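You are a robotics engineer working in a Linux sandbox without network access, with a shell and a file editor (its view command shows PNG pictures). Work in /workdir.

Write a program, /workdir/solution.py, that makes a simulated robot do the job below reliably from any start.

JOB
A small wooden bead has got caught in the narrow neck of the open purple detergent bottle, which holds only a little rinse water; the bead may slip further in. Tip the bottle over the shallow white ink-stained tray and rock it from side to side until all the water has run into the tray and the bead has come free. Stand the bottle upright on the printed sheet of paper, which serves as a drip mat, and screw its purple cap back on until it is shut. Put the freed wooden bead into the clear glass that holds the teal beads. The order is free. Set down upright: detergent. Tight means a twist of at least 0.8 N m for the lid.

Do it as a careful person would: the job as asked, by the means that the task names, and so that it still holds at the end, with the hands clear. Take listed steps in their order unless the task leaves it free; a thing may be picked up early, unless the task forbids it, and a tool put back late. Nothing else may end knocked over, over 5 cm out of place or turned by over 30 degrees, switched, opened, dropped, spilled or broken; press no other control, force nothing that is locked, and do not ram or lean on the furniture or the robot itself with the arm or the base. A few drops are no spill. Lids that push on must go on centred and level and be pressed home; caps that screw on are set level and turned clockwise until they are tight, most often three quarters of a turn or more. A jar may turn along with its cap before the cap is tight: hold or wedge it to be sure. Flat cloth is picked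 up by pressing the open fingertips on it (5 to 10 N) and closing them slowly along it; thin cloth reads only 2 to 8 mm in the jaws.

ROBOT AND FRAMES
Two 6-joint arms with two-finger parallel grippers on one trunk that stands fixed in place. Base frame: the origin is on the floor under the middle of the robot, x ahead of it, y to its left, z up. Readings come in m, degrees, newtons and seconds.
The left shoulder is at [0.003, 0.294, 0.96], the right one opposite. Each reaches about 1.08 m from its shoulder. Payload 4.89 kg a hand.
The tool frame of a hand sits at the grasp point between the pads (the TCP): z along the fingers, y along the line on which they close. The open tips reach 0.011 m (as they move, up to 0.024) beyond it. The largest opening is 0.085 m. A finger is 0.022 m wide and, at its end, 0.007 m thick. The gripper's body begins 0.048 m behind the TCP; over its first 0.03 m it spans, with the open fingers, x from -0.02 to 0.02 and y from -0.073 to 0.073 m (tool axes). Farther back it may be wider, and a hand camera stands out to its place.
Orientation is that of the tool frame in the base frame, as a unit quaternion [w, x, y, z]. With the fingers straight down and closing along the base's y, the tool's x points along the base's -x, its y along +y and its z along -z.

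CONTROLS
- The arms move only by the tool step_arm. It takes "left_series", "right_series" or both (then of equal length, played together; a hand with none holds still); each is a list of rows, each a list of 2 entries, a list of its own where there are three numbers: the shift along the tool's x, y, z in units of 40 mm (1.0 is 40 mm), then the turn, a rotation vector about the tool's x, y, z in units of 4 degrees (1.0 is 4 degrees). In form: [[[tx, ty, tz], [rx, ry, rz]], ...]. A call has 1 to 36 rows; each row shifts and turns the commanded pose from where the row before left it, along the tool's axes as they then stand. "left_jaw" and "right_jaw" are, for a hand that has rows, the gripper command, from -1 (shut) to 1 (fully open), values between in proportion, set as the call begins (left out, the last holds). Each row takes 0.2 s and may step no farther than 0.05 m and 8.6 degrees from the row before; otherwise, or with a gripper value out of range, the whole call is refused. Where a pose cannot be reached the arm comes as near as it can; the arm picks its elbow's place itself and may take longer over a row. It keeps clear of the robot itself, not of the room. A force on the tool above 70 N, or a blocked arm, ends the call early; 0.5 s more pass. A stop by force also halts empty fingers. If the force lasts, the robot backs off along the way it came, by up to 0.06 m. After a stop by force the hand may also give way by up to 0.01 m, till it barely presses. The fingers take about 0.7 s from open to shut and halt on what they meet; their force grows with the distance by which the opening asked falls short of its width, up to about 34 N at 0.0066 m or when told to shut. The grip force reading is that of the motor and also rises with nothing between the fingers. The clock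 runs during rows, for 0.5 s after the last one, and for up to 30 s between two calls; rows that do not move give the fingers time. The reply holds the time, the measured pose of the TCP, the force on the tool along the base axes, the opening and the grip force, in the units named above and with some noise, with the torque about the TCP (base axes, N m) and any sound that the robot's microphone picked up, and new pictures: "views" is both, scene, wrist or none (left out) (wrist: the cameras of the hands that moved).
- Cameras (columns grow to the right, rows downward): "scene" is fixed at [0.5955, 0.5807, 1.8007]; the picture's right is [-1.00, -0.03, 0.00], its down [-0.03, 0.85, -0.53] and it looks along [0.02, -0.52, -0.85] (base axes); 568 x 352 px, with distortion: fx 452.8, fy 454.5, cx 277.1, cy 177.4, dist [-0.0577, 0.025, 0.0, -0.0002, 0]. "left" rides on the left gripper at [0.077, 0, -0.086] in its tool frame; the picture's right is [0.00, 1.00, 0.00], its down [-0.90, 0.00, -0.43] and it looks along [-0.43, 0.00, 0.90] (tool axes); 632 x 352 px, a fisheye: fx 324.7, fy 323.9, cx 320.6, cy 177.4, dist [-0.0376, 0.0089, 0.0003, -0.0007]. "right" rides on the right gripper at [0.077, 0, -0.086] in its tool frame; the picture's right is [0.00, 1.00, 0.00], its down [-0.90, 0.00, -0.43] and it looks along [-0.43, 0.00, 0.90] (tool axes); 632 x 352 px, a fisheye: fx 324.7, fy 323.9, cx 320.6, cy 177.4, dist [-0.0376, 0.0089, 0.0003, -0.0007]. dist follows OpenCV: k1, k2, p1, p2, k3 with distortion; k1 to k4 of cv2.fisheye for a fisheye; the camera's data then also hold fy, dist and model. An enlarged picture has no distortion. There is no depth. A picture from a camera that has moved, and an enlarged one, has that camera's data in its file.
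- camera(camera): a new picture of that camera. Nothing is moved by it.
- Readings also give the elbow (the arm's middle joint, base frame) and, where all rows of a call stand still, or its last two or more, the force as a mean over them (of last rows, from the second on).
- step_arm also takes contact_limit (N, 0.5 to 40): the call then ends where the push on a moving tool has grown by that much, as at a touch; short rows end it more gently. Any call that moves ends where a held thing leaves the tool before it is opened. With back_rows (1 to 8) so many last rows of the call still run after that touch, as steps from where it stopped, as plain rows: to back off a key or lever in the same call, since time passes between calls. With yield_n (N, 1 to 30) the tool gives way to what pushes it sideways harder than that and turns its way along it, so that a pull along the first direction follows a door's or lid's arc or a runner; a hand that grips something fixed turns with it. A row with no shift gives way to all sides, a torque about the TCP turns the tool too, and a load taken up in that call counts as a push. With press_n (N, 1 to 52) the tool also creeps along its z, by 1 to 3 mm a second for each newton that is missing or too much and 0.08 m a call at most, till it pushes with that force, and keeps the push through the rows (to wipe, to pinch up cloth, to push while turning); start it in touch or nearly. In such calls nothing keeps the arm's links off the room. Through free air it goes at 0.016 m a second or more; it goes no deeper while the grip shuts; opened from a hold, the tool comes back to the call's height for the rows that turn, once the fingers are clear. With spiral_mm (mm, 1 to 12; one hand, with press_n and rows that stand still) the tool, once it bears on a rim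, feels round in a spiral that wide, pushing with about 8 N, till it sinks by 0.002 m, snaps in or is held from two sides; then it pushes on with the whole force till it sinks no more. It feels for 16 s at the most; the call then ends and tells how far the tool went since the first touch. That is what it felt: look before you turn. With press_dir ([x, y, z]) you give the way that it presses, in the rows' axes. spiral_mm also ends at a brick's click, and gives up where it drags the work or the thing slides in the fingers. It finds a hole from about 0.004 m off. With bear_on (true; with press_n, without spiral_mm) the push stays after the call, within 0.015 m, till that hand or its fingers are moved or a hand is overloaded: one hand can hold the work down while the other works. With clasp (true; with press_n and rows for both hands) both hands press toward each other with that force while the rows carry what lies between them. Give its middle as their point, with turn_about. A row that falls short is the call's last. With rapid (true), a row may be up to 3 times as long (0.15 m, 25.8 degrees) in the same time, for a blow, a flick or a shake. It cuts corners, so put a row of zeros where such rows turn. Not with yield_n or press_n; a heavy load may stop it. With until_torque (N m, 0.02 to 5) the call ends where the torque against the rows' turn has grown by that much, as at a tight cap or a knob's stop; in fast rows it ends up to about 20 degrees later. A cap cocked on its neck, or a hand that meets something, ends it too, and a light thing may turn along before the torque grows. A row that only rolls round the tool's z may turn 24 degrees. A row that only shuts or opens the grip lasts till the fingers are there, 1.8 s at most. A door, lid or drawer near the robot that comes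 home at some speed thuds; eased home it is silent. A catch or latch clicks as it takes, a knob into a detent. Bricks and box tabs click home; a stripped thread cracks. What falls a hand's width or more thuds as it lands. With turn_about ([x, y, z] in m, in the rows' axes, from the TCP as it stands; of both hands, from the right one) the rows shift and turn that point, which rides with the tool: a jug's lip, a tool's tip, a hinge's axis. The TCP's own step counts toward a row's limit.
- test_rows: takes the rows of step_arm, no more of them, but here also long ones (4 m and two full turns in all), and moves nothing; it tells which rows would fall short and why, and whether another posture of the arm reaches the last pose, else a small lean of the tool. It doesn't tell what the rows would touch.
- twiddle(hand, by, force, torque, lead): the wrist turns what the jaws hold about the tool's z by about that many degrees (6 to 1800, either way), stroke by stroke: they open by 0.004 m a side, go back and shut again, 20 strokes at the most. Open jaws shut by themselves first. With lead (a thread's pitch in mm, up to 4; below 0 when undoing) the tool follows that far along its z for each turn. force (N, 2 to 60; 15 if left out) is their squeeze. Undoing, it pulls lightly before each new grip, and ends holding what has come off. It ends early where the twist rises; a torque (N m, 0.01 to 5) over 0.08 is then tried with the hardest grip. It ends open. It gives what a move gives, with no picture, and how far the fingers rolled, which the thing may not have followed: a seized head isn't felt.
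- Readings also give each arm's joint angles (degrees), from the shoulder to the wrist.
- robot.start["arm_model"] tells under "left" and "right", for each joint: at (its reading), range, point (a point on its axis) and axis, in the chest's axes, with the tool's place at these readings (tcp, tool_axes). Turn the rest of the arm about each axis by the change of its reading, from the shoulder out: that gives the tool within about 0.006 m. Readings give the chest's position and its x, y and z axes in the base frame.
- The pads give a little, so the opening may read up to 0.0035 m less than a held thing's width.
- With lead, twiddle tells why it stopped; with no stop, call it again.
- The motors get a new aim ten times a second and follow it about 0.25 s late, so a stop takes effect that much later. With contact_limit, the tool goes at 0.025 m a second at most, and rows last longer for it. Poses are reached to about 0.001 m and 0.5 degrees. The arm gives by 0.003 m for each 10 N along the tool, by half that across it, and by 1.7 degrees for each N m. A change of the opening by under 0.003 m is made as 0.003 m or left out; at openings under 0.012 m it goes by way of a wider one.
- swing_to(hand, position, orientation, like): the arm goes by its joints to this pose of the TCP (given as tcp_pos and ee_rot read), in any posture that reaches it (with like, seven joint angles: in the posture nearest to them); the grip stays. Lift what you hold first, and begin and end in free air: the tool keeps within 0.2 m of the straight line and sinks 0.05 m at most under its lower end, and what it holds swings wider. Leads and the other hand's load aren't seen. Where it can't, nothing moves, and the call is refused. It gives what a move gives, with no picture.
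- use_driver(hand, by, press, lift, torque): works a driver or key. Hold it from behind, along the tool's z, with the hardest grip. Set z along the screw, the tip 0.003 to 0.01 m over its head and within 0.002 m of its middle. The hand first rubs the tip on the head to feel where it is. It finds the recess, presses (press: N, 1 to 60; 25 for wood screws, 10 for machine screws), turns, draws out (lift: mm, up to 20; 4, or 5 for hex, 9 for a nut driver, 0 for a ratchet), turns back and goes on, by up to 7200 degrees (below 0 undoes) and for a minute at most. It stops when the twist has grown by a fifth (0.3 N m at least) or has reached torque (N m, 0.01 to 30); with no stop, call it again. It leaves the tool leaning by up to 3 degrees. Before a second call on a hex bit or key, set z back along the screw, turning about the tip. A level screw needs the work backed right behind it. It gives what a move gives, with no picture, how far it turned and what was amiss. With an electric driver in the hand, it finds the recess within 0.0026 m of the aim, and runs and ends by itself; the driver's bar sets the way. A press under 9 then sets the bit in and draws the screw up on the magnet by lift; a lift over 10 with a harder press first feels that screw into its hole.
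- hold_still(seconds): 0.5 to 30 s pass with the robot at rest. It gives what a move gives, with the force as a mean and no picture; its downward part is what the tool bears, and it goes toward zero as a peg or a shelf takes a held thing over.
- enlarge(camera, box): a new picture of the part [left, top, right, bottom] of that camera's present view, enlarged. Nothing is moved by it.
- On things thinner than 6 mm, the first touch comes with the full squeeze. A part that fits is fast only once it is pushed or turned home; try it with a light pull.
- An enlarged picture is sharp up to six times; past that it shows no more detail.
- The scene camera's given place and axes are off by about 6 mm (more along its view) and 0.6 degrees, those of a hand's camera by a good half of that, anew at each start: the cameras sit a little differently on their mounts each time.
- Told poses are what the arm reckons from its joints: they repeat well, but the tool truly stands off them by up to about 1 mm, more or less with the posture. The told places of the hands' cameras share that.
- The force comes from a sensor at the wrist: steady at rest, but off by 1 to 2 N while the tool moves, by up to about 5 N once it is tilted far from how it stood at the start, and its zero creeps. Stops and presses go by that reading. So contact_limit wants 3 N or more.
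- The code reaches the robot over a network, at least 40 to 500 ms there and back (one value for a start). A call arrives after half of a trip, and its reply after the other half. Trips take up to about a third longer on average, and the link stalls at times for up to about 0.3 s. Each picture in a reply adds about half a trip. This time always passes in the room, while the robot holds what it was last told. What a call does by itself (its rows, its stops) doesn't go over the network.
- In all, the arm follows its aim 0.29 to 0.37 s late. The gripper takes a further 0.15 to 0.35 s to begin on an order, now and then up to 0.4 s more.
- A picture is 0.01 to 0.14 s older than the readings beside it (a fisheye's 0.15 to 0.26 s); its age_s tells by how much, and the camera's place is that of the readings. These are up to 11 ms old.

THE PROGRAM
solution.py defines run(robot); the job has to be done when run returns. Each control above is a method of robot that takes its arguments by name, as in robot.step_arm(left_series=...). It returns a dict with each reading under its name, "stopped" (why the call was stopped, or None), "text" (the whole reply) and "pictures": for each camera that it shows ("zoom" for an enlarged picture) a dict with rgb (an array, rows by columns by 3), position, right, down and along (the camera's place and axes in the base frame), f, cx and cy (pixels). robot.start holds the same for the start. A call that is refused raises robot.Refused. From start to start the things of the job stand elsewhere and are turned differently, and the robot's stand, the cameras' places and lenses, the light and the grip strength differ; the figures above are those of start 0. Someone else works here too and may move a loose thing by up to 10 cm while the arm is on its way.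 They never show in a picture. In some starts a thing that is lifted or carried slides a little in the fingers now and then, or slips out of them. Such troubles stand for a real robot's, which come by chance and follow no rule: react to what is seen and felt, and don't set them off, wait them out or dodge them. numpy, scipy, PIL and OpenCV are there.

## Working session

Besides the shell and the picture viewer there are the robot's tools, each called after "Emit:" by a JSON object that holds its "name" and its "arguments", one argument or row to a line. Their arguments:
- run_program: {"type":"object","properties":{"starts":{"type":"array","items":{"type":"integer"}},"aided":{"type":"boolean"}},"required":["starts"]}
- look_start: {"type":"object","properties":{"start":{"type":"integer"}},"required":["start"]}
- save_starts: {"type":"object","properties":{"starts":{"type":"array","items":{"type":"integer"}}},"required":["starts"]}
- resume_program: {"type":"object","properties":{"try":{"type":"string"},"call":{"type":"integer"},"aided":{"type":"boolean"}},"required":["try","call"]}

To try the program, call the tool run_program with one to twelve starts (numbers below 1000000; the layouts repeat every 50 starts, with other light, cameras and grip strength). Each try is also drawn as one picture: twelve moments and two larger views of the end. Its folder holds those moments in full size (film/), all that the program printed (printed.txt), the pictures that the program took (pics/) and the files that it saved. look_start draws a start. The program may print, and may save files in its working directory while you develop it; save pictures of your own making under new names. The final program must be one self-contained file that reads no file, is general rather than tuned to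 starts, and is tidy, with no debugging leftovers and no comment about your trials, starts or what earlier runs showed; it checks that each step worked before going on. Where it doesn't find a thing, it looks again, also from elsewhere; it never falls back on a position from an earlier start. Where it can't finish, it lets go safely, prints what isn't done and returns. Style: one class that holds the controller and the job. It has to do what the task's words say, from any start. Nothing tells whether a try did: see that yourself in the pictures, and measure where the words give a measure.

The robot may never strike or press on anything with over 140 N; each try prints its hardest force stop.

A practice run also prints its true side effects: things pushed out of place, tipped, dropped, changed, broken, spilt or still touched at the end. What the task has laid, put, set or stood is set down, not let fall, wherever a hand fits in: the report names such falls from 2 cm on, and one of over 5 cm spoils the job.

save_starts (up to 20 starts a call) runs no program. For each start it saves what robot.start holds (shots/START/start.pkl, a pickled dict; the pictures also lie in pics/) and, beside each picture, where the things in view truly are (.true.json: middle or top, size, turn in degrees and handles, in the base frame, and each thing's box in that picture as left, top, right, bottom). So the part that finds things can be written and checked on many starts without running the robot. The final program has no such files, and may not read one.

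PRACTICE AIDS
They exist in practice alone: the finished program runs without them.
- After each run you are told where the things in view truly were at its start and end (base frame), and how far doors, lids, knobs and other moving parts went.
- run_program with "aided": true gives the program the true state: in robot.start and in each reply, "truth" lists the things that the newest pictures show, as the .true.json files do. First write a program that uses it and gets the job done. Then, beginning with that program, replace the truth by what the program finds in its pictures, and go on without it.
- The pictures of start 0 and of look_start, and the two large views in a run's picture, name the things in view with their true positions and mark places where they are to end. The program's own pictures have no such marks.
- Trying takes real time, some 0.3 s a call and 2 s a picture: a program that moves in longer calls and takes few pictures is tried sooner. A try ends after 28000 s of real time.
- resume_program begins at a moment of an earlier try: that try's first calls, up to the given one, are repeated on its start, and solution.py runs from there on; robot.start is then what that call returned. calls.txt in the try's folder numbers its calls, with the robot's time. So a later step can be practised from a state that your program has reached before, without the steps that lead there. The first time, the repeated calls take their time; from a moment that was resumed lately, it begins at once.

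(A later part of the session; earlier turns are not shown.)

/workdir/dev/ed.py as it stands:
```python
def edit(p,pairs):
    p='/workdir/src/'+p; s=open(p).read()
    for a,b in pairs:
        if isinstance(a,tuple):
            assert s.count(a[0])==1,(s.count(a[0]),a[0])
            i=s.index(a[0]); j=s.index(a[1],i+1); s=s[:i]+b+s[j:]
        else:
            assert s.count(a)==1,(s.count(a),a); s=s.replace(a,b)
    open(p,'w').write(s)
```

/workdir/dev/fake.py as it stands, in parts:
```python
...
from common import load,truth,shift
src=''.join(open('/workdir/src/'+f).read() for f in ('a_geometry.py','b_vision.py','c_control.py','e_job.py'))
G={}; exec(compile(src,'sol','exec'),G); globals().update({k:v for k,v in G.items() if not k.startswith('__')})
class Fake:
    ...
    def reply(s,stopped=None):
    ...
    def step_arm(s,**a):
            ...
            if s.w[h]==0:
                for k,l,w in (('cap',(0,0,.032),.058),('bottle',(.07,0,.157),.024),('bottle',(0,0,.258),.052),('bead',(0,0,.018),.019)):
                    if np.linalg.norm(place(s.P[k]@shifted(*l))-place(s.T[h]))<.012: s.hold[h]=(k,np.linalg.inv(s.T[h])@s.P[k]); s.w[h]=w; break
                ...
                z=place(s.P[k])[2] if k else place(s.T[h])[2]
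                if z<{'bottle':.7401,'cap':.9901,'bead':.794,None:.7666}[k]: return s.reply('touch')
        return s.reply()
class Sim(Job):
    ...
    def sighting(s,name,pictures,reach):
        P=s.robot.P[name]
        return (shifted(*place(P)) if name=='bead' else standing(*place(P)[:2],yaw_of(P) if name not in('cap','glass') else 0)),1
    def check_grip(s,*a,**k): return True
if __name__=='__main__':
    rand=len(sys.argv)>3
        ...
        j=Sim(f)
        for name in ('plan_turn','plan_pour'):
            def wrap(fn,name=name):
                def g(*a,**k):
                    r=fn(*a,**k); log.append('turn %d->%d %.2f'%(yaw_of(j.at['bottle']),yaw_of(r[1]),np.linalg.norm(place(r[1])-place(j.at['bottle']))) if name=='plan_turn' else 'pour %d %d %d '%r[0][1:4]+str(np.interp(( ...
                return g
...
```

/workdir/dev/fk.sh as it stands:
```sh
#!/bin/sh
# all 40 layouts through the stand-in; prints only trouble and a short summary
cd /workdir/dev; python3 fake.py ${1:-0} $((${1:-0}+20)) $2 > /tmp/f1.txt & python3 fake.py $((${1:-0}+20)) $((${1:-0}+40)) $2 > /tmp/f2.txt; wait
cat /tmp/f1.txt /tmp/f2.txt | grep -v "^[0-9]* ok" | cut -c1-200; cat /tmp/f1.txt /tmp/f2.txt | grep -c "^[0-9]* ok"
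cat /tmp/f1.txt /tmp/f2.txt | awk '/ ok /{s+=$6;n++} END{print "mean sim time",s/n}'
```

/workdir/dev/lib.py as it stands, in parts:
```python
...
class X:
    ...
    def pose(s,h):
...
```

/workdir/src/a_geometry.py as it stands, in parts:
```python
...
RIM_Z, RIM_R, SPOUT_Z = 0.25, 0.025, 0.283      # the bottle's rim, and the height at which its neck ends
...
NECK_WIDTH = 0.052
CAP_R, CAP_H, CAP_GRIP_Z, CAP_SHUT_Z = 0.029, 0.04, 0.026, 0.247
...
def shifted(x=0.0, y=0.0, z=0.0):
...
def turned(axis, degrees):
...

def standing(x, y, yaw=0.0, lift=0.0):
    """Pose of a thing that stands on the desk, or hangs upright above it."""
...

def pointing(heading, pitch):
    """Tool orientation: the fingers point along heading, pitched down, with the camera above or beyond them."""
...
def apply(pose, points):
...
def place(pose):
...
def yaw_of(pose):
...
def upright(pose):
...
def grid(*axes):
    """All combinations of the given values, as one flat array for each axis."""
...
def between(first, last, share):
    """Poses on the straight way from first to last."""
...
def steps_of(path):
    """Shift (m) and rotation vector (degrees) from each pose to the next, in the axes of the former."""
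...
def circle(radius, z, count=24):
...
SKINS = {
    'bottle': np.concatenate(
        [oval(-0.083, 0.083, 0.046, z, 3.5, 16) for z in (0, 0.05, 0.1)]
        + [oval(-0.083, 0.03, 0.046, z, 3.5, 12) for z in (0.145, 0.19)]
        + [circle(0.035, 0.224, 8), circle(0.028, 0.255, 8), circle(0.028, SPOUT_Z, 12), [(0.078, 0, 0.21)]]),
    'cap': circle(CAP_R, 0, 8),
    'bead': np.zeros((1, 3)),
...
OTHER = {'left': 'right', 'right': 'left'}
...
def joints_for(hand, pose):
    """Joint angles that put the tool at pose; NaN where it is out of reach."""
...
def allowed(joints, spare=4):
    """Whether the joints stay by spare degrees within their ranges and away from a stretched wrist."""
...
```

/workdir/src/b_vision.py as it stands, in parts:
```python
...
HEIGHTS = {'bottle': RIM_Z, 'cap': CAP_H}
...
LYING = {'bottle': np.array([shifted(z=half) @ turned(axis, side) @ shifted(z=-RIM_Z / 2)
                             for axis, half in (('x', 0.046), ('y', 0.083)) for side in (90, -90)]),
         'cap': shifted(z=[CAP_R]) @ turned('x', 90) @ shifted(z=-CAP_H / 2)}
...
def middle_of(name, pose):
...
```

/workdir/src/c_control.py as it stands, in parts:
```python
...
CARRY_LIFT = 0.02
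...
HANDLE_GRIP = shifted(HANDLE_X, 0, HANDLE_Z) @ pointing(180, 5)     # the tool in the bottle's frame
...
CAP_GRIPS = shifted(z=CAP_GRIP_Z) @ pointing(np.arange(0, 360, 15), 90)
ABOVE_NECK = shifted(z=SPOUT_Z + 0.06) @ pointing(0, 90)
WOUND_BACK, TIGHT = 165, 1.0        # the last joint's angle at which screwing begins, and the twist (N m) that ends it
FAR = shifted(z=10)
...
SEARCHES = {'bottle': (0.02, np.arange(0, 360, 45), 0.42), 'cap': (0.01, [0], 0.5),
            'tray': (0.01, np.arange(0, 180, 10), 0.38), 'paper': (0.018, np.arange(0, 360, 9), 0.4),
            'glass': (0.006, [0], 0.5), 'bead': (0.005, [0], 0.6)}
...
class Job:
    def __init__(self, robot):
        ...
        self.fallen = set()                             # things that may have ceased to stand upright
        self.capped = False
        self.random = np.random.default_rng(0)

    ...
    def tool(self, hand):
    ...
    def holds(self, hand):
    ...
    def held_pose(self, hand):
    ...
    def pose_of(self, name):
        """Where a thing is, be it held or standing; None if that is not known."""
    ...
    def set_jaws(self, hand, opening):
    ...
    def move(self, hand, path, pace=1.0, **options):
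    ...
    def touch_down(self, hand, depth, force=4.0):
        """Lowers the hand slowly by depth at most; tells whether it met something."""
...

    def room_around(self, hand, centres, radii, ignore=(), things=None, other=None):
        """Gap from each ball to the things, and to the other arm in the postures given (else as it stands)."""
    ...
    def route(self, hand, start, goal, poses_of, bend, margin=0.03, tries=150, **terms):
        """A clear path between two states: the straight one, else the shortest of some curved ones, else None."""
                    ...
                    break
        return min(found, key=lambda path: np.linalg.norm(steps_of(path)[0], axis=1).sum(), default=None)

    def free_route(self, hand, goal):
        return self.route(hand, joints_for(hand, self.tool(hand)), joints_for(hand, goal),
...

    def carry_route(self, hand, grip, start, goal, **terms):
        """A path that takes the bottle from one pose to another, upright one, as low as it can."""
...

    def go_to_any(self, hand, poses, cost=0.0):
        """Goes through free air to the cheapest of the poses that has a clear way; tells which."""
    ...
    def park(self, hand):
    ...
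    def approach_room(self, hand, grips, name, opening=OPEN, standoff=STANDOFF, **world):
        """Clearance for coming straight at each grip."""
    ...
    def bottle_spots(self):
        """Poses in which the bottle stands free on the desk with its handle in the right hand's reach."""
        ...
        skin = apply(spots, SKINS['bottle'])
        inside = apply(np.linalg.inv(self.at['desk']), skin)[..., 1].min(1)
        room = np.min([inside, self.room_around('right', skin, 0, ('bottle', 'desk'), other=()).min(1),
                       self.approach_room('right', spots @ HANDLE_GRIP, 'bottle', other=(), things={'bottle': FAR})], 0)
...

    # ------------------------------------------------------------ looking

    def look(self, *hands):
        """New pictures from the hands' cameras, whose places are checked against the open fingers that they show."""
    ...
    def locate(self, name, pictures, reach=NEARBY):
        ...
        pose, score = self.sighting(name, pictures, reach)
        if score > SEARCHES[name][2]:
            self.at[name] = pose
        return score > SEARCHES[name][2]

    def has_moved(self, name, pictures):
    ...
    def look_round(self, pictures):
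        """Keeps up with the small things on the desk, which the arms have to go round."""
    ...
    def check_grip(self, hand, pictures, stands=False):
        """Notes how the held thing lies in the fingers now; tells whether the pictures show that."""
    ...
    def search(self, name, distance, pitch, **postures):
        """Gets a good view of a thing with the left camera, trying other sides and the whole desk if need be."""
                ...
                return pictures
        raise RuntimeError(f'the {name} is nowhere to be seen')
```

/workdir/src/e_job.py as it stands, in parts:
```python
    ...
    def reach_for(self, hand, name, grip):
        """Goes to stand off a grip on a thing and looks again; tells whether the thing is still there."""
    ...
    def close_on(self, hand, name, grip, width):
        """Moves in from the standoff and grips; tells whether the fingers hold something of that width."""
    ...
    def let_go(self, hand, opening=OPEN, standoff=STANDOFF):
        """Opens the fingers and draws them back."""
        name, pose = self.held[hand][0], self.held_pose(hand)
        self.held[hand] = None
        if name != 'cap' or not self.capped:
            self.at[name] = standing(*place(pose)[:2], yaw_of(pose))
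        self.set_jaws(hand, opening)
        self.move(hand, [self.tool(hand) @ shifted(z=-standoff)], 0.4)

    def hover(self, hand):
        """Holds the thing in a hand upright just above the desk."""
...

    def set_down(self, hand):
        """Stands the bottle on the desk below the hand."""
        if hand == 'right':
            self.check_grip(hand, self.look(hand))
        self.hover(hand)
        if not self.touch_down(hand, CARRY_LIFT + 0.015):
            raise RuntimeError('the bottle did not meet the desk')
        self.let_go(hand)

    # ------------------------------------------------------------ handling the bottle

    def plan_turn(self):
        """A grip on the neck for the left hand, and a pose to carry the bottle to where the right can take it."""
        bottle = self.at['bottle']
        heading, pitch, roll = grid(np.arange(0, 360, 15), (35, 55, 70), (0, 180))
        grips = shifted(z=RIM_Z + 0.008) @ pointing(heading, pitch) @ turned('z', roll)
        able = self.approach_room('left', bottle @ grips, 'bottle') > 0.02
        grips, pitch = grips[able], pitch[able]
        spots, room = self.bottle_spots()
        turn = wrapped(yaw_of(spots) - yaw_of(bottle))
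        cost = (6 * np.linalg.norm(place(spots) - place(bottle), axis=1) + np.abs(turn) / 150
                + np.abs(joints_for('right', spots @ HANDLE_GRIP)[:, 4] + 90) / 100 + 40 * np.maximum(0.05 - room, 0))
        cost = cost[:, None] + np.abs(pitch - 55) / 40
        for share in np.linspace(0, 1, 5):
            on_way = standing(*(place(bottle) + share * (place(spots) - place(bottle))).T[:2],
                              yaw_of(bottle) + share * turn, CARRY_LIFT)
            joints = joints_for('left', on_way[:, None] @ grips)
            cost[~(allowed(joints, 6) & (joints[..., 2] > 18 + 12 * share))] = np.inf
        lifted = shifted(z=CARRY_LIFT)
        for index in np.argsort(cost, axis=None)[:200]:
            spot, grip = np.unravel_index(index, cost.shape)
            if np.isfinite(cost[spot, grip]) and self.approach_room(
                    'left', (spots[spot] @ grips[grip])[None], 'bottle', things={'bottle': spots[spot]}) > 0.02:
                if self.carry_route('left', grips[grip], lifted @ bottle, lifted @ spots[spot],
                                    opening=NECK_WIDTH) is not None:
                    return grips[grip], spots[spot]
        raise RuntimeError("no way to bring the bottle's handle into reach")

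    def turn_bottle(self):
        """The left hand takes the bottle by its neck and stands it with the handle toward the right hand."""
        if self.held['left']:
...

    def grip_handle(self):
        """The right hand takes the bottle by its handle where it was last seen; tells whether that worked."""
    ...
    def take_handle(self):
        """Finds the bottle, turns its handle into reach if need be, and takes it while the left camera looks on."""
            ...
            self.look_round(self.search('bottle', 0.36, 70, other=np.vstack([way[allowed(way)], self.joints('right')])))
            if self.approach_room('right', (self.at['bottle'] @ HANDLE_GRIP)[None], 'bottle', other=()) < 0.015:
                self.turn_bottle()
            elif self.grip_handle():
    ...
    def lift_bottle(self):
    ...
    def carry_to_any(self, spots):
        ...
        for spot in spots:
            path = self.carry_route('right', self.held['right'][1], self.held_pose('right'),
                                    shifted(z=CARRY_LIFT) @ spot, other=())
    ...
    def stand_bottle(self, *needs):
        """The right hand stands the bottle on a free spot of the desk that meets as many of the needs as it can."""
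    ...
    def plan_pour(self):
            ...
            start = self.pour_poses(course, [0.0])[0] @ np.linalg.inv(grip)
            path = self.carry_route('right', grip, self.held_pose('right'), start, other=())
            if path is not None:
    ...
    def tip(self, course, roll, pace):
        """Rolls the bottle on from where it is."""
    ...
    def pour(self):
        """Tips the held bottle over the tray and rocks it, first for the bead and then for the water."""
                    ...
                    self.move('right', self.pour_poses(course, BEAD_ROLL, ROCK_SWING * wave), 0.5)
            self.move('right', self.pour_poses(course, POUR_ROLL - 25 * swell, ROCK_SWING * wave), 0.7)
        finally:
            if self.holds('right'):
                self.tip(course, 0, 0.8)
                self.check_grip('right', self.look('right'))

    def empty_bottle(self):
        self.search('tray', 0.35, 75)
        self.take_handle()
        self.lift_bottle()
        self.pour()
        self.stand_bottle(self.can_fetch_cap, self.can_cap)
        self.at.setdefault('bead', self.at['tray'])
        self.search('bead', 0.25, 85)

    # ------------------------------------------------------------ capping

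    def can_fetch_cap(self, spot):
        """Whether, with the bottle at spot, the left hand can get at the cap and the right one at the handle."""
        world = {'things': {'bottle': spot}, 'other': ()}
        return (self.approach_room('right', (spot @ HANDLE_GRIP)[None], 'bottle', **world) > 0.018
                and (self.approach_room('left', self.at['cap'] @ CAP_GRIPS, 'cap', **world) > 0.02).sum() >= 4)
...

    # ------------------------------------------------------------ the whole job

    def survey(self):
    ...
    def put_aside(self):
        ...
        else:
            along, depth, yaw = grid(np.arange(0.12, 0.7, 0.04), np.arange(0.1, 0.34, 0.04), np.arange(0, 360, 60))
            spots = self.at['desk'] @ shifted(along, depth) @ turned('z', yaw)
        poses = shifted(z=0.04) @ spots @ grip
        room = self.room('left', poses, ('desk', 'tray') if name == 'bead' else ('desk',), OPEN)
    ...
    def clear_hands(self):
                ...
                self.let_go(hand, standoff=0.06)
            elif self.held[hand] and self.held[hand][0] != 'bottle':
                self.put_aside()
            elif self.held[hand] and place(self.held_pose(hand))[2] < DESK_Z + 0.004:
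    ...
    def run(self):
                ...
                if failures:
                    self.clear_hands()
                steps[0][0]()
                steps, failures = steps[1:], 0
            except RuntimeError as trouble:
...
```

```bash
cd /workdir/dev; cp -r ../src /workdir/dev/backup/src_pre_recovery; python3 - <<'EOF'
from ed import edit
edit('a_geometry.py',[("    'cap': circle(CAP_R, 0, 8),","    'cap': np.concatenate([circle(CAP_R, z, 8) for z in (0, CAP_H)]),"),
("def standing(",'''FLIP = turned('y', 180)


def standing(''')])
edit('a_geometry.py',[("FLIP = turned('y', 180)\n\n\n","")])
edit('c_control.py',[
("ABOVE_NECK =","CAP_FLIP = shifted(z=CAP_H) @ turned('y', 180)      # the cap looks the same either way up\nABOVE_NECK ="),
("        self.capped = False\n        self.random","        self.emptied = self.capped = False\n        self.random"),
("""        return min(found, key=lambda path: np.linalg.norm(steps_of(path)[0], axis=1).sum(), default=None)
""","""        return min(found, key=lambda path: np.linalg.norm(steps_of(path)[0], axis=1).sum()
                   + bool(self.held[hand]) * 5 * max(0, 0.08 - self.over_desk(place(path)).min()), default=None)
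"""),
("    def room_around(",'''    def over_desk(self, points):
        """How far points lie within the desk's front and left edges."""
        return apply(np.linalg.inv(self.at['desk']), points)[..., :2].min(-1)

    def room_around('''),
("        inside = apply(np.linalg.inv(self.at['desk']), skin)[..., 1].min(1)\n        room = np.min([inside, self.room_around(","        room = np.min([self.over_desk(skin).min(1), self.room_around("),
(("    def carry_route(","    def go_to_any("),'''    def carry_route(self, hand, held, start, goal, **terms):
        """A path that takes a held thing from one pose to another, as low as it can."""
        def poses_of(states):
            x, y, z, yaw, share = states.T
            poses = between(start, goal, share)
            poses[:, :3, :3] = turned('z', yaw)[:, :3, :3] @ poses[:, :3, :3]
            return shifted(x, y, z) @ poses @ held[1]

        return self.route(hand, np.zeros(5), np.eye(5)[4], poses_of,
                          lambda: self.random.uniform((-0.2, -0.2, 0, -40, 0), (0.1, 0.2, 0.25, 40, 0)),
                          margin=0.02, tries=80, held=held, **terms)

'''),
("""        if score > SEARCHES[name][2]:
            self.at[name] = pose
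        return""","""        if score > SEARCHES[name][2]:
            flipped = name == 'cap' and name in self.at and pose[:3, 2] @ self.at[name][:3, 2] < -0.5
            self.at[name] = pose @ CAP_FLIP if flipped else pose
        return"""),
("        raise RuntimeError(f'the {name} is nowhere to be seen')","        self.fallen |= {name} & set(LYING)\n        raise RuntimeError(f'the {name} is nowhere to be seen')"),
])
edit('e_job.py',[
("""        name, pose = self.held[hand][0], self.held_pose(hand)
        self.held[hand] = None
        if name != 'cap' or not self.capped:
            self.at[name] = standing(*place(pose)[:2], yaw_of(pose))
""","""        name, pose = self.held[hand][0], self.held_pose(hand)
        self.held[hand] = None
        if name != 'cap' or not self.capped:
            lies = self.holds(hand) and name in LYING and not upright(pose)
            self.at[name] = pose if lies else standing(*middle_of(name, pose)[:2], yaw_of(pose))
            if name in LYING and not self.holds(hand):
                self.fallen.add(name)
"""),
(("    def set_down(","    def grip_handle("),'''    def set_down(self, hand):
        """Sets the held thing on the desk below the hand."""
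        if hand == 'right':
            self.check_grip(hand, self.look(hand))
        if upright(self.held_pose(hand)):
            self.hover(hand)
        if not self.touch_down(hand, CARRY_LIFT + 0.015):
            raise RuntimeError(f'the {self.held[hand][0]} did not meet the desk')
        self.let_go(hand)

    def plan_transfer(self, hand, name, width, grips, spots, cost):
        """The cheapest grip and spot, by a table of costs, with which a hand can move a thing; else None."""
        start, lifted = self.at[name], shifted(z=CARRY_LIFT)
        able = self.approach_room(hand, start @ grips, name) > 0.015
        grips, cost = grips[able], cost[:, able]
        for share in np.linspace(0, 1, 5):
            poses = lifted @ between(start, spots, share)[:, None] @ grips
            joints = joints_for(hand, poses)
            cost[~(allowed(joints, 6) & (joints[..., 2] > 18 + 12 * share) & (np.abs(poses[..., 2, 1]) < 0.3))] = np.inf
        spot, grip = np.unravel_index(np.argsort(cost, axis=None)[:min(np.isfinite(cost).sum(), 3000)], cost.shape)
        able = self.approach_room(hand, spots[spot] @ grips[grip], name, things={name: FAR}) > 0.015
        for spot, grip in list(zip(spots[spot[able]], grips[grip[able]]))[:60]:
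            if (self.approach_room(hand, (spot @ grip)[None], name, things={name: spot}) > 0.015
                    and self.carry_route(hand, (name, grip), lifted @ start, lifted @ spot, opening=width) is not None):
                return grip, spot
        return None

    def transfer(self, name, width, grips, spots, cost):
        """Picks a thing up and sets it down on one of the spots, with whichever hand can."""
        if self.held['left']:
            raise RuntimeError(f'no hand is free for the {name}')
        for hand in ('left', 'right'):
            self.park(OTHER[hand])
            plan = self.plan_transfer(hand, name, width, grips, spots, cost)
            if plan:
                break
        else:
            raise RuntimeError(f'no way to move the {name}')
        if self.reach_for(hand, name, plan[0]) and self.close_on(hand, name, plan[0], width):
            self.move(hand, [shifted(z=CARRY_LIFT) @ self.tool(hand)], 0.15)
            path = self.carry_route(hand, self.held[hand], self.held_pose(hand), shifted(z=CARRY_LIFT) @ plan[1])
            if path is not None:
                self.move(hand, path, 0.5)
            self.set_down(hand)
        if hand == 'right':
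            self.park(hand)

    # ------------------------------------------------------------ handling the bottle

    def turn_bottle(self):
        """Takes the bottle by its neck and stands it with the handle toward the right hand."""
        bottle = self.at['bottle']
        heading, pitch, roll = grid(np.arange(0, 360, 15), (0, 18, 35, 55, 70), (0, 180))
        spots, room = self.bottle_spots()
        turn = Rotation.from_matrix(spots[:, :3, :3] @ bottle[:3, :3].T).magnitude()
        cost = (6 * np.linalg.norm(place(spots) - place(bottle), axis=1) + 0.4 * turn
                + np.abs(joints_for('right', spots @ HANDLE_GRIP)[:, 4] + 90) / 100 + 40 * np.maximum(0.05 - room, 0))
        self.transfer('bottle', 2 * CAP_R if self.capped else NECK_WIDTH,
                      shifted(z=RIM_Z + 0.008) @ pointing(heading, pitch) @ turned('z', roll),
                      spots, cost[:, None] + np.abs(pitch - 55) / 30)

'''),
("""            if self.approach_room('right', (self.at['bottle'] @ HANDLE_GRIP)[None], 'bottle', other=()) < 0.015:
""","""            if (not upright(self.at['bottle'])
                    or self.approach_room('right', (self.at['bottle'] @ HANDLE_GRIP)[None], 'bottle', other=()) < 0.015):
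"""),
("self.carry_route('right', self.held['right'][1], self.held_pose('right'),","self.carry_route('right', self.held['right'], self.held_pose('right'),"),
("self.carry_route('right', grip, self.held_pose('right'), start","self.carry_route('right', self.held['right'], self.held_pose('right'), start"),
("""ROCK_SWING * wave), 0.7)
""","""ROCK_SWING * wave), 0.7)
            self.emptied = True
"""),
("self.tip(course, 0, 0.8)","self.tip(course, 0, 0.55)"),
(("    def empty_bottle(","    # ------------------------------------------------------------ capping"),'''    def empty_bottle(self):
        if not self.emptied:
            self.search('tray', 0.35, 75)
            self.take_handle()
            self.lift_bottle()
            self.pour()
            self.stand_bottle(self.can_fetch_cap, self.can_cap)
        try:
            self.at.setdefault('bead', self.at['tray'])
            self.search('bead', 0.25, 85)
        except RuntimeError:
            self.emptied = False        # the bead may still be in the bottle
            raise

'''),
("    # ------------------------------------------------------------ the whole job\n",'''    # ------------------------------------------------------------ things that have fallen

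    def cap_is_upside_down(self):
        """Feels with shut fingers whether the standing cap is hollow."""
        self.set_jaws('left', 0)
        poses = self.at['cap'] @ shifted(z=CAP_H + 0.02) @ CAP_GRIPS
        self.go_to_any('left', poses[self.approach_room('left', poses, 'cap', 0, -0.04) > 0.005])
        hollow = not self.touch_down('left', 0.036, 3)
        self.move('left', [shifted(z=0.05) @ self.tool('left')], 0.4)
        return hollow

    def turn_cap_over(self):
        """Gives the cap a quarter turn: from its top onto its side, or from there onto its open end."""
        cap = self.at['cap']
        ends = np.eye(4)[None] if cap[2, 2] > -0.7 else LYING['cap'] @ turned('z', np.arange(0, 180, 30))
        spots = (self.cap_spots()[:5, None, None] @ turned('z', np.arange(0, 360, 30))[:, None] @ ends).reshape(-1, 4, 4)
        turn = Rotation.from_matrix(spots[:, :3, :3] @ cap[:3, :3].T).magnitude()
        heading, pitch, roll = grid(np.arange(0, 360, 30), (-55, -35, 35, 55), (0, 180))
        grips = shifted(z=CAP_H / 2) @ pointing(heading, pitch) @ turned('z', roll) @ shifted(z=-0.008)
        cost = 6 * np.linalg.norm(place(spots) - place(cap), axis=1) + 0.4 * turn
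        self.transfer('cap', 2 * CAP_R, grips, spots, np.tile(cost[:, None], len(grips)))

    def stand_up(self):
        """Finds what has fallen, and stands it upright again."""
        for name in sorted(self.fallen):
            for _ in range(8):
                self.look_round(self.search(name, 0.36, 75))
                if name == 'cap' and upright(self.at[name]) and self.cap_is_upside_down():
                    self.at[name] = self.at[name] @ CAP_FLIP
                if upright(self.at[name]):
                    self.fallen.remove(name)
                    break
                self.turn_cap_over() if name == 'cap' else self.turn_bottle()
            else:
                raise RuntimeError(f'could not stand the {name} up')

    # ------------------------------------------------------------ the whole job
'''),
("""            along, depth, yaw = grid(np.arange(0.12, 0.7, 0.04), np.arange(0.1, 0.34, 0.04), np.arange(0, 360, 60))
            spots = self.at['desk'] @ shifted(along, depth) @ turned('z', yaw)
""","""            spots = (self.cap_spots()[:, None] @ turned('z', np.arange(0, 360, 60))).reshape(-1, 4, 4)
"""),
("                    self.clear_hands()\n                steps","                    self.clear_hands()\n                    self.stand_up()\n                steps"),
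("""            elif self.held[hand] and self.held[hand][0] != 'bottle':
""","""            elif self.held[hand] and not upright(self.held_pose(hand)) and self.held[hand][0] in self.fallen:
                self.set_down(hand)
            elif self.held[hand] and self.held[hand][0] != 'bottle':
"""),
])
edit('c_control.py',[("    # ------------------------------------------------------------ looking\n",'''    def cap_spots(self):
        """Free places for the cap on the desk; those with room round them, and near to it, come first."""
        spots = self.at['desk'] @ shifted(*grid(np.arange(0.12, 0.8, 0.05), np.arange(0.1, 0.34, 0.05)))
        room = self.room_around('left', place(spots)[:, None], CAP_R, ('cap', 'desk'), other=())[:, 0]
        cost = np.linalg.norm(place(spots) - place(self.pose_of('cap')), axis=1) - 5 * np.minimum(room, 0.1)
        return spots[room > 0.03][np.argsort(cost[room > 0.03])]

    # ------------------------------------------------------------ looking
''')])
EOF
python3 - <<'EOF'
import re
s=open('/workdir/dev/fake.py').read()
s=s.replace("('plan_turn','plan_pour')","('plan_transfer','plan_pour')").replace("log.append('turn %d->%d %.2f'%(yaw_of(j.at['bottle']),yaw_of(r[1]),np.linalg.norm(place(r[1])-place(j.at['bottle']))) if name=='plan_turn'","log.append(('%s %s p%d %.2f'%(a[0],a[1],np.degrees(np.arcsin(-r[0][2,2])),np.linalg.norm(place(r[1])-place(j.at[a[1]]))) if r else 'none') if name=='plan_transfer'")
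s=s.replace("        return (shifted(*place(P)) if","        if name in HEIGHTS and abs(P[2,2])<.7: return P,1\n        return (shifted(*place(P)) if")
s=s.replace("(('cap',(0,0,.032),.058),","(('cap',(0,0,.032),.058),('cap',(0,0,.02),.058),")
s=s.replace("('bead',(0,0,.018),.019)","('bead',(0,0,.016),.019)")
s=s.replace("""                if z<{""","""                if k in HEIGHTS and not (k=='cap' and z>.9): z=apply(s.P[k],SKINS[k])[:,2].min()+(.25 if k=='cap' else 0)
                if not k and s.w[h]==0 and np.linalg.norm((middle_of('cap',s.P['cap'])-place(s.T[h]))[:2])<.01:
                    if s.P['cap'][2,2]>.7 and z<.804: return s.reply('touch')
                    continue
                if z<{""")
s=s.replace("None:.7666","None:.7668")
open('/workdir/dev/fake.py','w').write(s)
EOF
export OMP_NUM_THREADS=1 OPENBLAS_NUM_THREADS=1; time sh fk.sh; head -12 /tmp/f1.txt | cut -c1-160
```

```text
40
mean sim time 311.7
0 ok cpu 5.3 simt 332 calls 99 pics 49 ['left bottle p55 0.26', 'pour 60 -1 12 [0.059 0.051 0.043]']
1 ok cpu 6.1 simt 311 calls 96 pics 49 ['left bottle p55 0.01', 'pour 10 1 3 [0.061 0.052 0.043]']
2 ok cpu 6.1 simt 336 calls 100 pics 49 ['left bottle p55 0.03', 'pour 70 -1 12 [0.059 0.051 0.043]']
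3 ok cpu 3.8 simt 334 calls 99 pics 49 ['left bottle p55 0.01', 'pour 70 -1 40 [0.074 0.053 0.043]']
4 ok cpu 4.0 simt 318 calls 98 pics 49 ['left bottle p55 0.03', 'pour 40 -1 12 [0.059 0.051 0.043]']
5 ok cpu 3.3 simt 262 calls 82 pics 47 ['pour 50 -1 12 [0.059 0.051 0.043]']
6 ok cpu 4.5 simt 305 calls 96 pics 49 ['left bottle p55 0.06', 'pour 60 -1 12 [0.059 0.051 0.043]']
7 ok cpu 5.1 simt 314 calls 96 pics 49 ['left bottle p55 0.06', 'pour 70 -1 12 [0.126 0.058 0.043]']
8 ok cpu 2.5 simt 284 calls 85 pics 47 ['pour 60 -1 12 [0.069 0.051 0.043]']
9 ok cpu 5.2 simt 313 calls 96 pics 49 ['left bottle p55 0.02', 'pour 10 1 12 [0.059 0.051 0.043]']
10 ok cpu 7.7 simt 340 calls 101 pics 49 ['left bottle p55 0.06', 'pour 20 1 12 [0.077 0.051 0.043]']
11 ok cpu 7.3 simt 316 calls 96 pics 49 ['left bottle p55 0.03', 'pour 10 1 12 [0.059 0.051 0.043]']
real	1m49.320s
user	3m19.076s
sys	0m11.336s
```

```bash
cd /workdir/dev; cat > fall.py <<'EOF'
from fake import *
from multiprocessing import Pool
name=sys.argv[1]
def one(n):
    rng=np.random.default_rng(n); f=Fake(n%40); j=Sim(f); j.survey()
    for h in OTHER: j.park(h)
    while True:
        if name=='bottle':
            P=standing(*(place(f.P['tray'])[:2]+rng.normal(0,.14,2)),rng.uniform(0,360))@LYING['bottle'][rng.choice(4,p=(.45,.45,.05,.05))]
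        else:
            P=standing(*(place(f.P['cap'])[:2]+rng.normal((.05,.1),.14,2)))@(CAP_FLIP if n%2 else turned('z',rng.uniform(0,360))@LYING['cap'][0])
        skin=apply(P,SKINS[name])
        if j.over_desk(middle_of(name,P)[None]).min()>.04 and j.room_around('left',skin,0,(name,'desk'),other=()).min()>.003 and j.room_around('left',middle_of(name,P)[None],.04,(name,'desk'),other=()).min()>0: break
    f.P[name]=P; j.at[name]=standing(*middle_of(name,P)[:2]); j.fallen={name}; t0=time.time(); t1=f.t; log=[]
    if name=='cap':
        def sight(nm,pictures,reach,old=j.sighting):
            if nm!='cap': return old(nm,pictures,reach)
            Q=f.P['cap']; m=middle_of('cap',Q)
            if abs(Q[2,2])>.7: return standing(*m[:2]),1
            return standing(*m[:2],np.degrees(np.arctan2(Q[1,2],Q[0,2]))%180+90)@LYING['cap'][0],1
        j.sighting=sight
    fn=j.plan_transfer
    def g(*a):
        r=fn(*a); log.append(a[0][0]+(('%d'%np.degrees(np.arcsin(-r[0][2,2]))) if r else '-')); return r
    j.plan_transfer=g
    try: j.stand_up(); res='ok' if upright(f.P[name]) else 'WRONG'
    except RuntimeError as e: res=str(e)
    except Exception as e: res='CRASH '+repr(e)+' '+'/'.join(f.name for f in traceback.extract_tb(e.__traceback__)[1:])
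    D=np.linalg.inv(f.desk)@P; a,b,_=place(D@shifted(z=.258 if name=='bottle' else .02))
    return n,res,log,'a%.2f b%.2f dir%d up%d'%(a,b,np.degrees(np.arctan2(D[1,2],D[0,2])),round(D[2,0])),round(time.time()-t0),round(f.t-t1)
if __name__=='__main__':
    with Pool(2) as p: R=p.map(one,range(int(sys.argv[2])),1)
    for r in R:
        if r[1]!='ok': print(r)
    print(sum(r[1]=='ok' for r in R),'of',len(R),'cpu',max(r[4] for r in R),' '.join(','.join(r[2]) for r in R if r[1]=='ok'))
EOF
export OMP_NUM_THREADS=1 OPENBLAS_NUM_THREADS=1; time python3 fall.py bottle 60; time python3 fall.py cap 40
```

```text
(1, 'no way to move the bottle', ['l-', 'r-'], 'a0.28 b0.33 dir124 up0', 1, 11)
(3, 'no way to move the bottle', ['l-', 'r-'], 'a0.93 b0.31 dir63 up0', 0, 14)
(4, 'no way to move the bottle', ['l-', 'r-'], 'a0.79 b0.18 dir45 up1', 0, 14)
(6, 'no way to move the bottle', ['l-', 'r-'], 'a0.58 b0.12 dir-82 up0', 1, 11)
(10, 'no way to move the bottle', ['l-', 'r-'], 'a0.25 b0.18 dir-87 up0', 1, 13)
(13, 'no way to move the bottle', ['l-', 'r-'], 'a0.87 b0.00 dir-113 up0', 0, 16)
(15, 'no way to move the bottle', ['l-', 'r-'], 'a0.61 b0.31 dir44 up0', 0, 10)
(18, 'no way to move the bottle', ['l-', 'r-'], 'a0.37 b0.21 dir-171 up0', 1, 11)
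(22, 'no way to move the bottle', ['l-', 'r-'], 'a0.13 b0.22 dir171 up1', 1, 11)
(23, 'no way to move the bottle', ['l-', 'r-'], 'a0.21 b0.02 dir-167 up0', 0, 8)
(24, 'no way to move the bottle', ['l-', 'r-'], 'a0.47 b0.11 dir-147 up0', 1, 13)
(25, 'no way to move the bottle', ['l-', 'r-'], 'a0.33 b0.34 dir72 up-1', 0, 8)
(26, 'no way to move the bottle', ['l-', 'r-'], 'a0.89 b0.32 dir20 up0', 0, 16)
(27, 'no way to move the bottle', ['l-', 'r-'], 'a0.00 b0.27 dir111 up0', 1, 4)
(29, 'no way to move the bottle', ['l-', 'r-'], 'a0.54 b0.13 dir-5 up0', 0, 8)
(31, 'no way to move the bottle', ['l-', 'r-'], 'a0.22 b0.14 dir-135 up0', 0, 8)
(37, 'no way to move the bottle', ['l-', 'r-'], 'a0.33 b0.11 dir-147 up0', 1, 8)
(38, 'no way to move the bottle', ['l-', 'r-'], 'a0.36 b0.36 dir159 up1', 0, 11)
(41, 'no way to move the bottle', ['l-', 'r-'], 'a0.44 b0.30 dir78 up1', 0, 8)
(44, 'no way to move the bottle', ['l-', 'r-'], 'a0.63 b0.30 dir11 up1', 0, 11)
(45, 'no way to move the bottle', ['l-', 'r-'], 'a0.63 b0.21 dir-6 up0', 0, 9)
(46, 'the right arm has no clear way', ['l-', 'r35'], 'a0.71 b-0.05 dir-79 up-1', 2, 15)
(47, 'no way to move the bottle', ['l-', 'r-'], 'a0.28 b0.19 dir-162 up0', 0, 11)
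(50, 'no way to move the bottle', ['l-', 'r-'], 'a0.59 b0.13 dir-112 up1', 0, 16)
(54, 'no way to move the bottle', ['l-', 'r-'], 'a0.23 b0.19 dir131 up0', 1, 8)
(55, 'no way to move the bottle', ['l-', 'r-'], 'a0.48 b0.13 dir-138 up0', 0, 11)
(58, 'no way to move the bottle', ['l-', 'r-'], 'a0.74 b0.25 dir44 up0', 0, 14)
(59, 'no way to move the bottle', ['l-', 'r-'], 'a0.49 b0.21 dir40 up0', 0, 8)
32 of 60 cpu 14 l35 l55 l55 l55 l55 l35 l35 l0 l35 l35 l0 l17 l0 l55 l55 l35 l55 l35 l55 l35,l35,l35,l35 l17 l0 l55 l55 l0 l35 l55 l35 l35 l55 l55 l35
(0, 'no way to move the cap', ['l-', 'r-'], 'a0.51 b0.18 dir-30 up0', 0, 11)
(1, 'the left arm has no clear way', [], 'a0.44 b0.29 dir44 up0', 0, 6)
(2, 'no way to move the cap', ['l-', 'r-'], 'a0.06 b0.11 dir-142 up0', 0, 6)
(3, 'the left arm has no clear way', [], 'a0.94 b0.13 dir44 up0', 0, 9)
(4, 'no way to move the cap', ['l-', 'r-'], 'a0.71 b0.08 dir90 up0', 0, 14)
(5, 'could not stand the cap up', ['l-55', 'l55', 'l-55', 'l55', 'l-55', 'l55', 'l-55', 'l55'], 'a0.42 b0.19 dir44 up0', 4, 348)
(6, 'no way to move the cap', ['l-', 'r-'], 'a0.52 b0.25 dir-52 up0', 0, 11)
(7, 'no way to move the cap', ['l-35', 'l35', 'l-35', 'l-', 'r-'], 'a0.45 b0.21 dir44 up0', 1, 156)
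(8, 'no way to move the cap', ['l-', 'r-'], 'a0.30 b0.17 dir-6 up0', 0, 11)
(9, 'could not stand the cap up', ['l-55', 'l55', 'l-55', 'l55', 'l-55', 'l55', 'l-35', 'l55'], 'a0.38 b0.12 dir44 up0', 3, 371)
(10, 'no way to move the cap', ['l-', 'r-'], 'a0.53 b0.18 dir3 up0', 0, 11)
(13, 'the left arm has no clear way', [], 'a0.97 b0.05 dir44 up0', 0, 9)
(14, 'no way to move the cap', ['l-', 'r-'], 'a0.65 b0.15 dir-152 up0', 0, 13)
(15, 'could not stand the cap up', ['l-35', 'l35', 'l-55', 'l35', 'l-35', 'l35', 'l-55', 'l35'], 'a0.57 b0.16 dir44 up0', 2, 362)
(16, 'no way to move the cap', ['l-', 'r-'], 'a0.57 b0.19 dir21 up0', 0, 13)
(17, 'could not stand the cap up', ['l-55', 'l35', 'l-35', 'l35', 'l-55', 'l35', 'l-35', 'l35'], 'a0.56 b0.32 dir44 up0', 2, 363)
(19, 'could not stand the cap up', ['l-55', 'l55', 'l-55', 'l55', 'l-55', 'l55', 'l-55', 'l55'], 'a0.58 b0.16 dir44 up0', 2, 325)
(20, 'no way to move the cap', ['l-', 'r-'], 'a0.33 b0.26 dir-1 up0', 0, 8)
(21, 'the left arm has no clear way', [], 'a0.37 b0.36 dir44 up0', 0, 5)
(22, 'could not stand the cap up', ['l55', 'l-55', 'l55', 'l-55', 'l55', 'l-55', 'l55', 'l-35'], 'a0.28 b0.26 dir-49 up0', 2, 335)
(23, 'no way to move the cap', ['l-35', 'l-', 'r-'], 'a0.52 b0.25 dir44 up0', 1, 58)
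(25, 'no way to move the cap', ['l-55', 'l-', 'r-'], 'a0.52 b0.21 dir44 up0', 0, 62)
(26, 'no way to move the cap', ['l-', 'r-'], 'a0.50 b0.14 dir154 up0', 0, 11)
(27, 'the left arm has no clear way', [], 'a0.69 b0.16 dir44 up0', 0, 7)
(28, 'could not stand the cap up', ['l35', 'l-55', 'l35', 'l-35', 'l35', 'l-35', 'l35', 'l-55'], 'a0.35 b0.07 dir-129 up0', 2, 364)
(30, 'no way to move the cap', ['l-', 'r-'], 'a0.49 b0.13 dir-92 up0', 0, 10)
(31, 'could not stand the cap up', ['l-35', 'l55', 'l-55', 'l55', 'l-55', 'l55', 'l-55', 'l55'], 'a0.42 b0.16 dir44 up0', 3, 348)
(32, 'no way to move the cap', ['l-', 'r-'], 'a0.50 b0.34 dir90 up0', 0, 13)
(33, 'the left arm has no clear way', [], 'a0.54 b0.24 dir44 up0', 0, 9)
(34, 'no way to move the cap', ['l-', 'r-'], 'a0.47 b0.29 dir-121 up0', 0, 10)
(35, 'could not stand the cap up', ['l-55', 'l55', 'l-55', 'l55', 'l-55', 'l55', 'l-55', 'l55'], 'a0.29 b0.14 dir44 up0', 2, 368)
(36, 'could not stand the cap up', ['l35', 'l-55', 'l55', 'l-55', 'l55', 'l-55', 'l55', 'l-35'], 'a0.52 b0.21 dir43 up0', 2, 328)
(37, 'could not stand the cap up', ['l-55', 'l35', 'l-55', 'l35', 'l-55', 'l35', 'l-55', 'l35'], 'a0.29 b0.11 dir44 up0', 2, 367)
(38, 'no way to move the cap', ['l-', 'r-'], 'a0.61 b0.33 dir-69 up0', 0, 16)
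6 of 40 cpu 4 l-55,l55 l35,l-35,l55,l-35,l35 l55 l35 l-35,l35 l-35,l35,l-35,l35,l-35,l35
real	0m30.108s
user	0m56.934s
sys	0m1.385s

real	0m20.411s
user	0m37.740s
sys	0m0.714s
```

```bash
cd /workdir/dev; python3 - <<'EOF'
s=open('fall.py').read()
s=s.replace("""        r=fn(*a); log.append(""","""        r=fn(*a)
        if not r:
            hand,nm,w,grips,spots,cost=a; st=j.at[nm]; lev=np.abs((st@grips)[:,2,1])<.3; rm=j.approach_room(hand,st@grips,nm); able=lev&(rm>.015)
            ok=np.ones((len(spots),able.sum()),bool)
            for share in np.linspace(0,1,5):
                q=joints_for(hand,shifted(z=.02)@between(st,spots,share)[:,None]@grips[able]); ok&=allowed(q,6)&(q[...,2]>18+12*share)
            log.append('[ik%d rm%.3f able%d pairs%d]'%((lev&(rm>-1)).sum(),rm[lev].max(),able.sum(),ok.sum()))
        log.append(""")
open('fall.py','w').write(s)
EOF
export OMP_NUM_THREADS=1 OPENBLAS_NUM_THREADS=1; python3 fall.py bottle 60 | sed "s/'no way to move the bottle', //; s/'l-', //; s/, 'r-'//"
```

```text
(1, ['[ik29 rm0.017 able2 pairs0]', '[ik0 rm-1.000 able0 pairs0]'], 'a0.28 b0.33 dir124 up0', 1, 11)
(3, ['[ik0 rm-1.000 able0 pairs0]', '[ik0 rm-1.000 able0 pairs0]'], 'a0.93 b0.31 dir63 up0', 0, 14)
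(4, ['[ik0 rm-1.000 able0 pairs0]', '[ik0 rm-1.000 able0 pairs0]'], 'a0.79 b0.18 dir45 up1', 0, 14)
(6, ['[ik20 rm0.013 able0 pairs0]', '[ik38 rm0.013 able0 pairs0]'], 'a0.58 b0.12 dir-82 up0', 1, 11)
(10, ['[ik30 rm0.005 able0 pairs0]', '[ik20 rm-0.026 able0 pairs0]'], 'a0.25 b0.18 dir-87 up0', 1, 13)
(13, ['[ik0 rm-1.000 able0 pairs0]', '[ik26 rm0.036 able10 pairs0]'], 'a0.87 b0.00 dir-113 up0', 1, 16)
(15, ['[ik1 rm0.012 able0 pairs0]', '[ik0 rm-1.000 able0 pairs0]'], 'a0.61 b0.31 dir44 up0', 0, 10)
(18, ['[ik29 rm0.028 able8 pairs68]', '[ik2 rm-0.102 able0 pairs0]'], 'a0.37 b0.21 dir-171 up0', 0, 11)
(22, ['[ik58 rm0.009 able0 pairs0]', '[ik0 rm-1.000 able0 pairs0]'], 'a0.13 b0.22 dir171 up1', 0, 11)
(23, ['[ik35 rm0.033 able15 pairs1351]', '[ik20 rm0.033 able4 pairs0]'], 'a0.21 b0.02 dir-167 up0', 1, 8)
(24, ['[ik21 rm0.001 able0 pairs0]', '[ik38 rm0.001 able0 pairs0]'], 'a0.47 b0.11 dir-147 up0', 0, 13)
(25, ['[ik15 rm0.003 able0 pairs0]', '[ik0 rm-1.000 able0 pairs0]'], 'a0.33 b0.34 dir72 up-1', 0, 8)
(26, ['[ik0 rm-1.000 able0 pairs0]', '[ik0 rm-1.000 able0 pairs0]'], 'a0.89 b0.32 dir20 up0', 0, 16)
(27, ['[ik50 rm0.012 able0 pairs0]', '[ik0 rm-1.000 able0 pairs0]'], 'a0.00 b0.27 dir111 up0', 0, 4)
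(29, ['[ik8 rm-0.001 able0 pairs0]', '[ik0 rm-1.000 able0 pairs0]'], 'a0.54 b0.13 dir-5 up0', 0, 8)
(31, ['[ik25 rm0.008 able0 pairs0]', '[ik30 rm-0.020 able0 pairs0]'], 'a0.22 b0.14 dir-135 up0', 0, 8)
(37, ['[ik22 rm0.029 able5 pairs60]', '[ik30 rm0.029 able4 pairs0]'], 'a0.33 b0.11 dir-147 up0', 1, 8)
(38, ['[ik34 rm0.001 able0 pairs0]', '[ik0 rm-1.000 able0 pairs0]'], 'a0.36 b0.36 dir159 up1', 1, 11)
(41, ['[ik12 rm0.007 able0 pairs0]', '[ik0 rm-1.000 able0 pairs0]'], 'a0.44 b0.30 dir78 up1', 0, 8)
(44, ['[ik0 rm-1.000 able0 pairs0]', '[ik0 rm-1.000 able0 pairs0]'], 'a0.63 b0.30 dir11 up1', 0, 11)
(45, ['[ik2 rm0.014 able0 pairs0]', '[ik0 rm-1.000 able0 pairs0]'], 'a0.63 b0.21 dir-6 up0', 1, 9)
(46, 'the right arm has no clear way', ['[ik4 rm0.002 able0 pairs0]', 'r35'], 'a0.71 b-0.05 dir-79 up-1', 3, 15)
(47, ['[ik42 rm0.022 able4 pairs26]', '[ik2 rm-0.091 able0 pairs0]'], 'a0.28 b0.19 dir-162 up0', 1, 11)
(50, ['[ik24 rm0.033 able10 pairs133]', '[ik22 rm0.031 able3 pairs0]'], 'a0.59 b0.13 dir-112 up1', 1, 16)
(54, ['[ik48 rm0.010 able0 pairs0]', '[ik0 rm-1.000 able0 pairs0]'], 'a0.23 b0.19 dir131 up0', 1, 8)
(55, ['[ik26 rm0.000 able0 pairs0]', '[ik36 rm0.004 able0 pairs0]'], 'a0.48 b0.13 dir-138 up0', 0, 11)
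(58, ['[ik0 rm-1.000 able0 pairs0]', '[ik0 rm-1.000 able0 pairs0]'], 'a0.74 b0.25 dir44 up0', 0, 14)
(59, ['[ik7 rm0.026 able5 pairs0]', '[ik0 rm-1.000 able0 pairs0]'], 'a0.49 b0.21 dir40 up0', 0, 8)
32 of 60 cpu 11 l35 l55 l55 l55 l55 l35 l35 l0 l35 l35 l0 l17 l0 l55 l55 l35 l55 l35 l55 l35,l35,l35,l35 l17 l0 l55 l55 l0 l35 l55 l35 l35 l55 l55 l35
```

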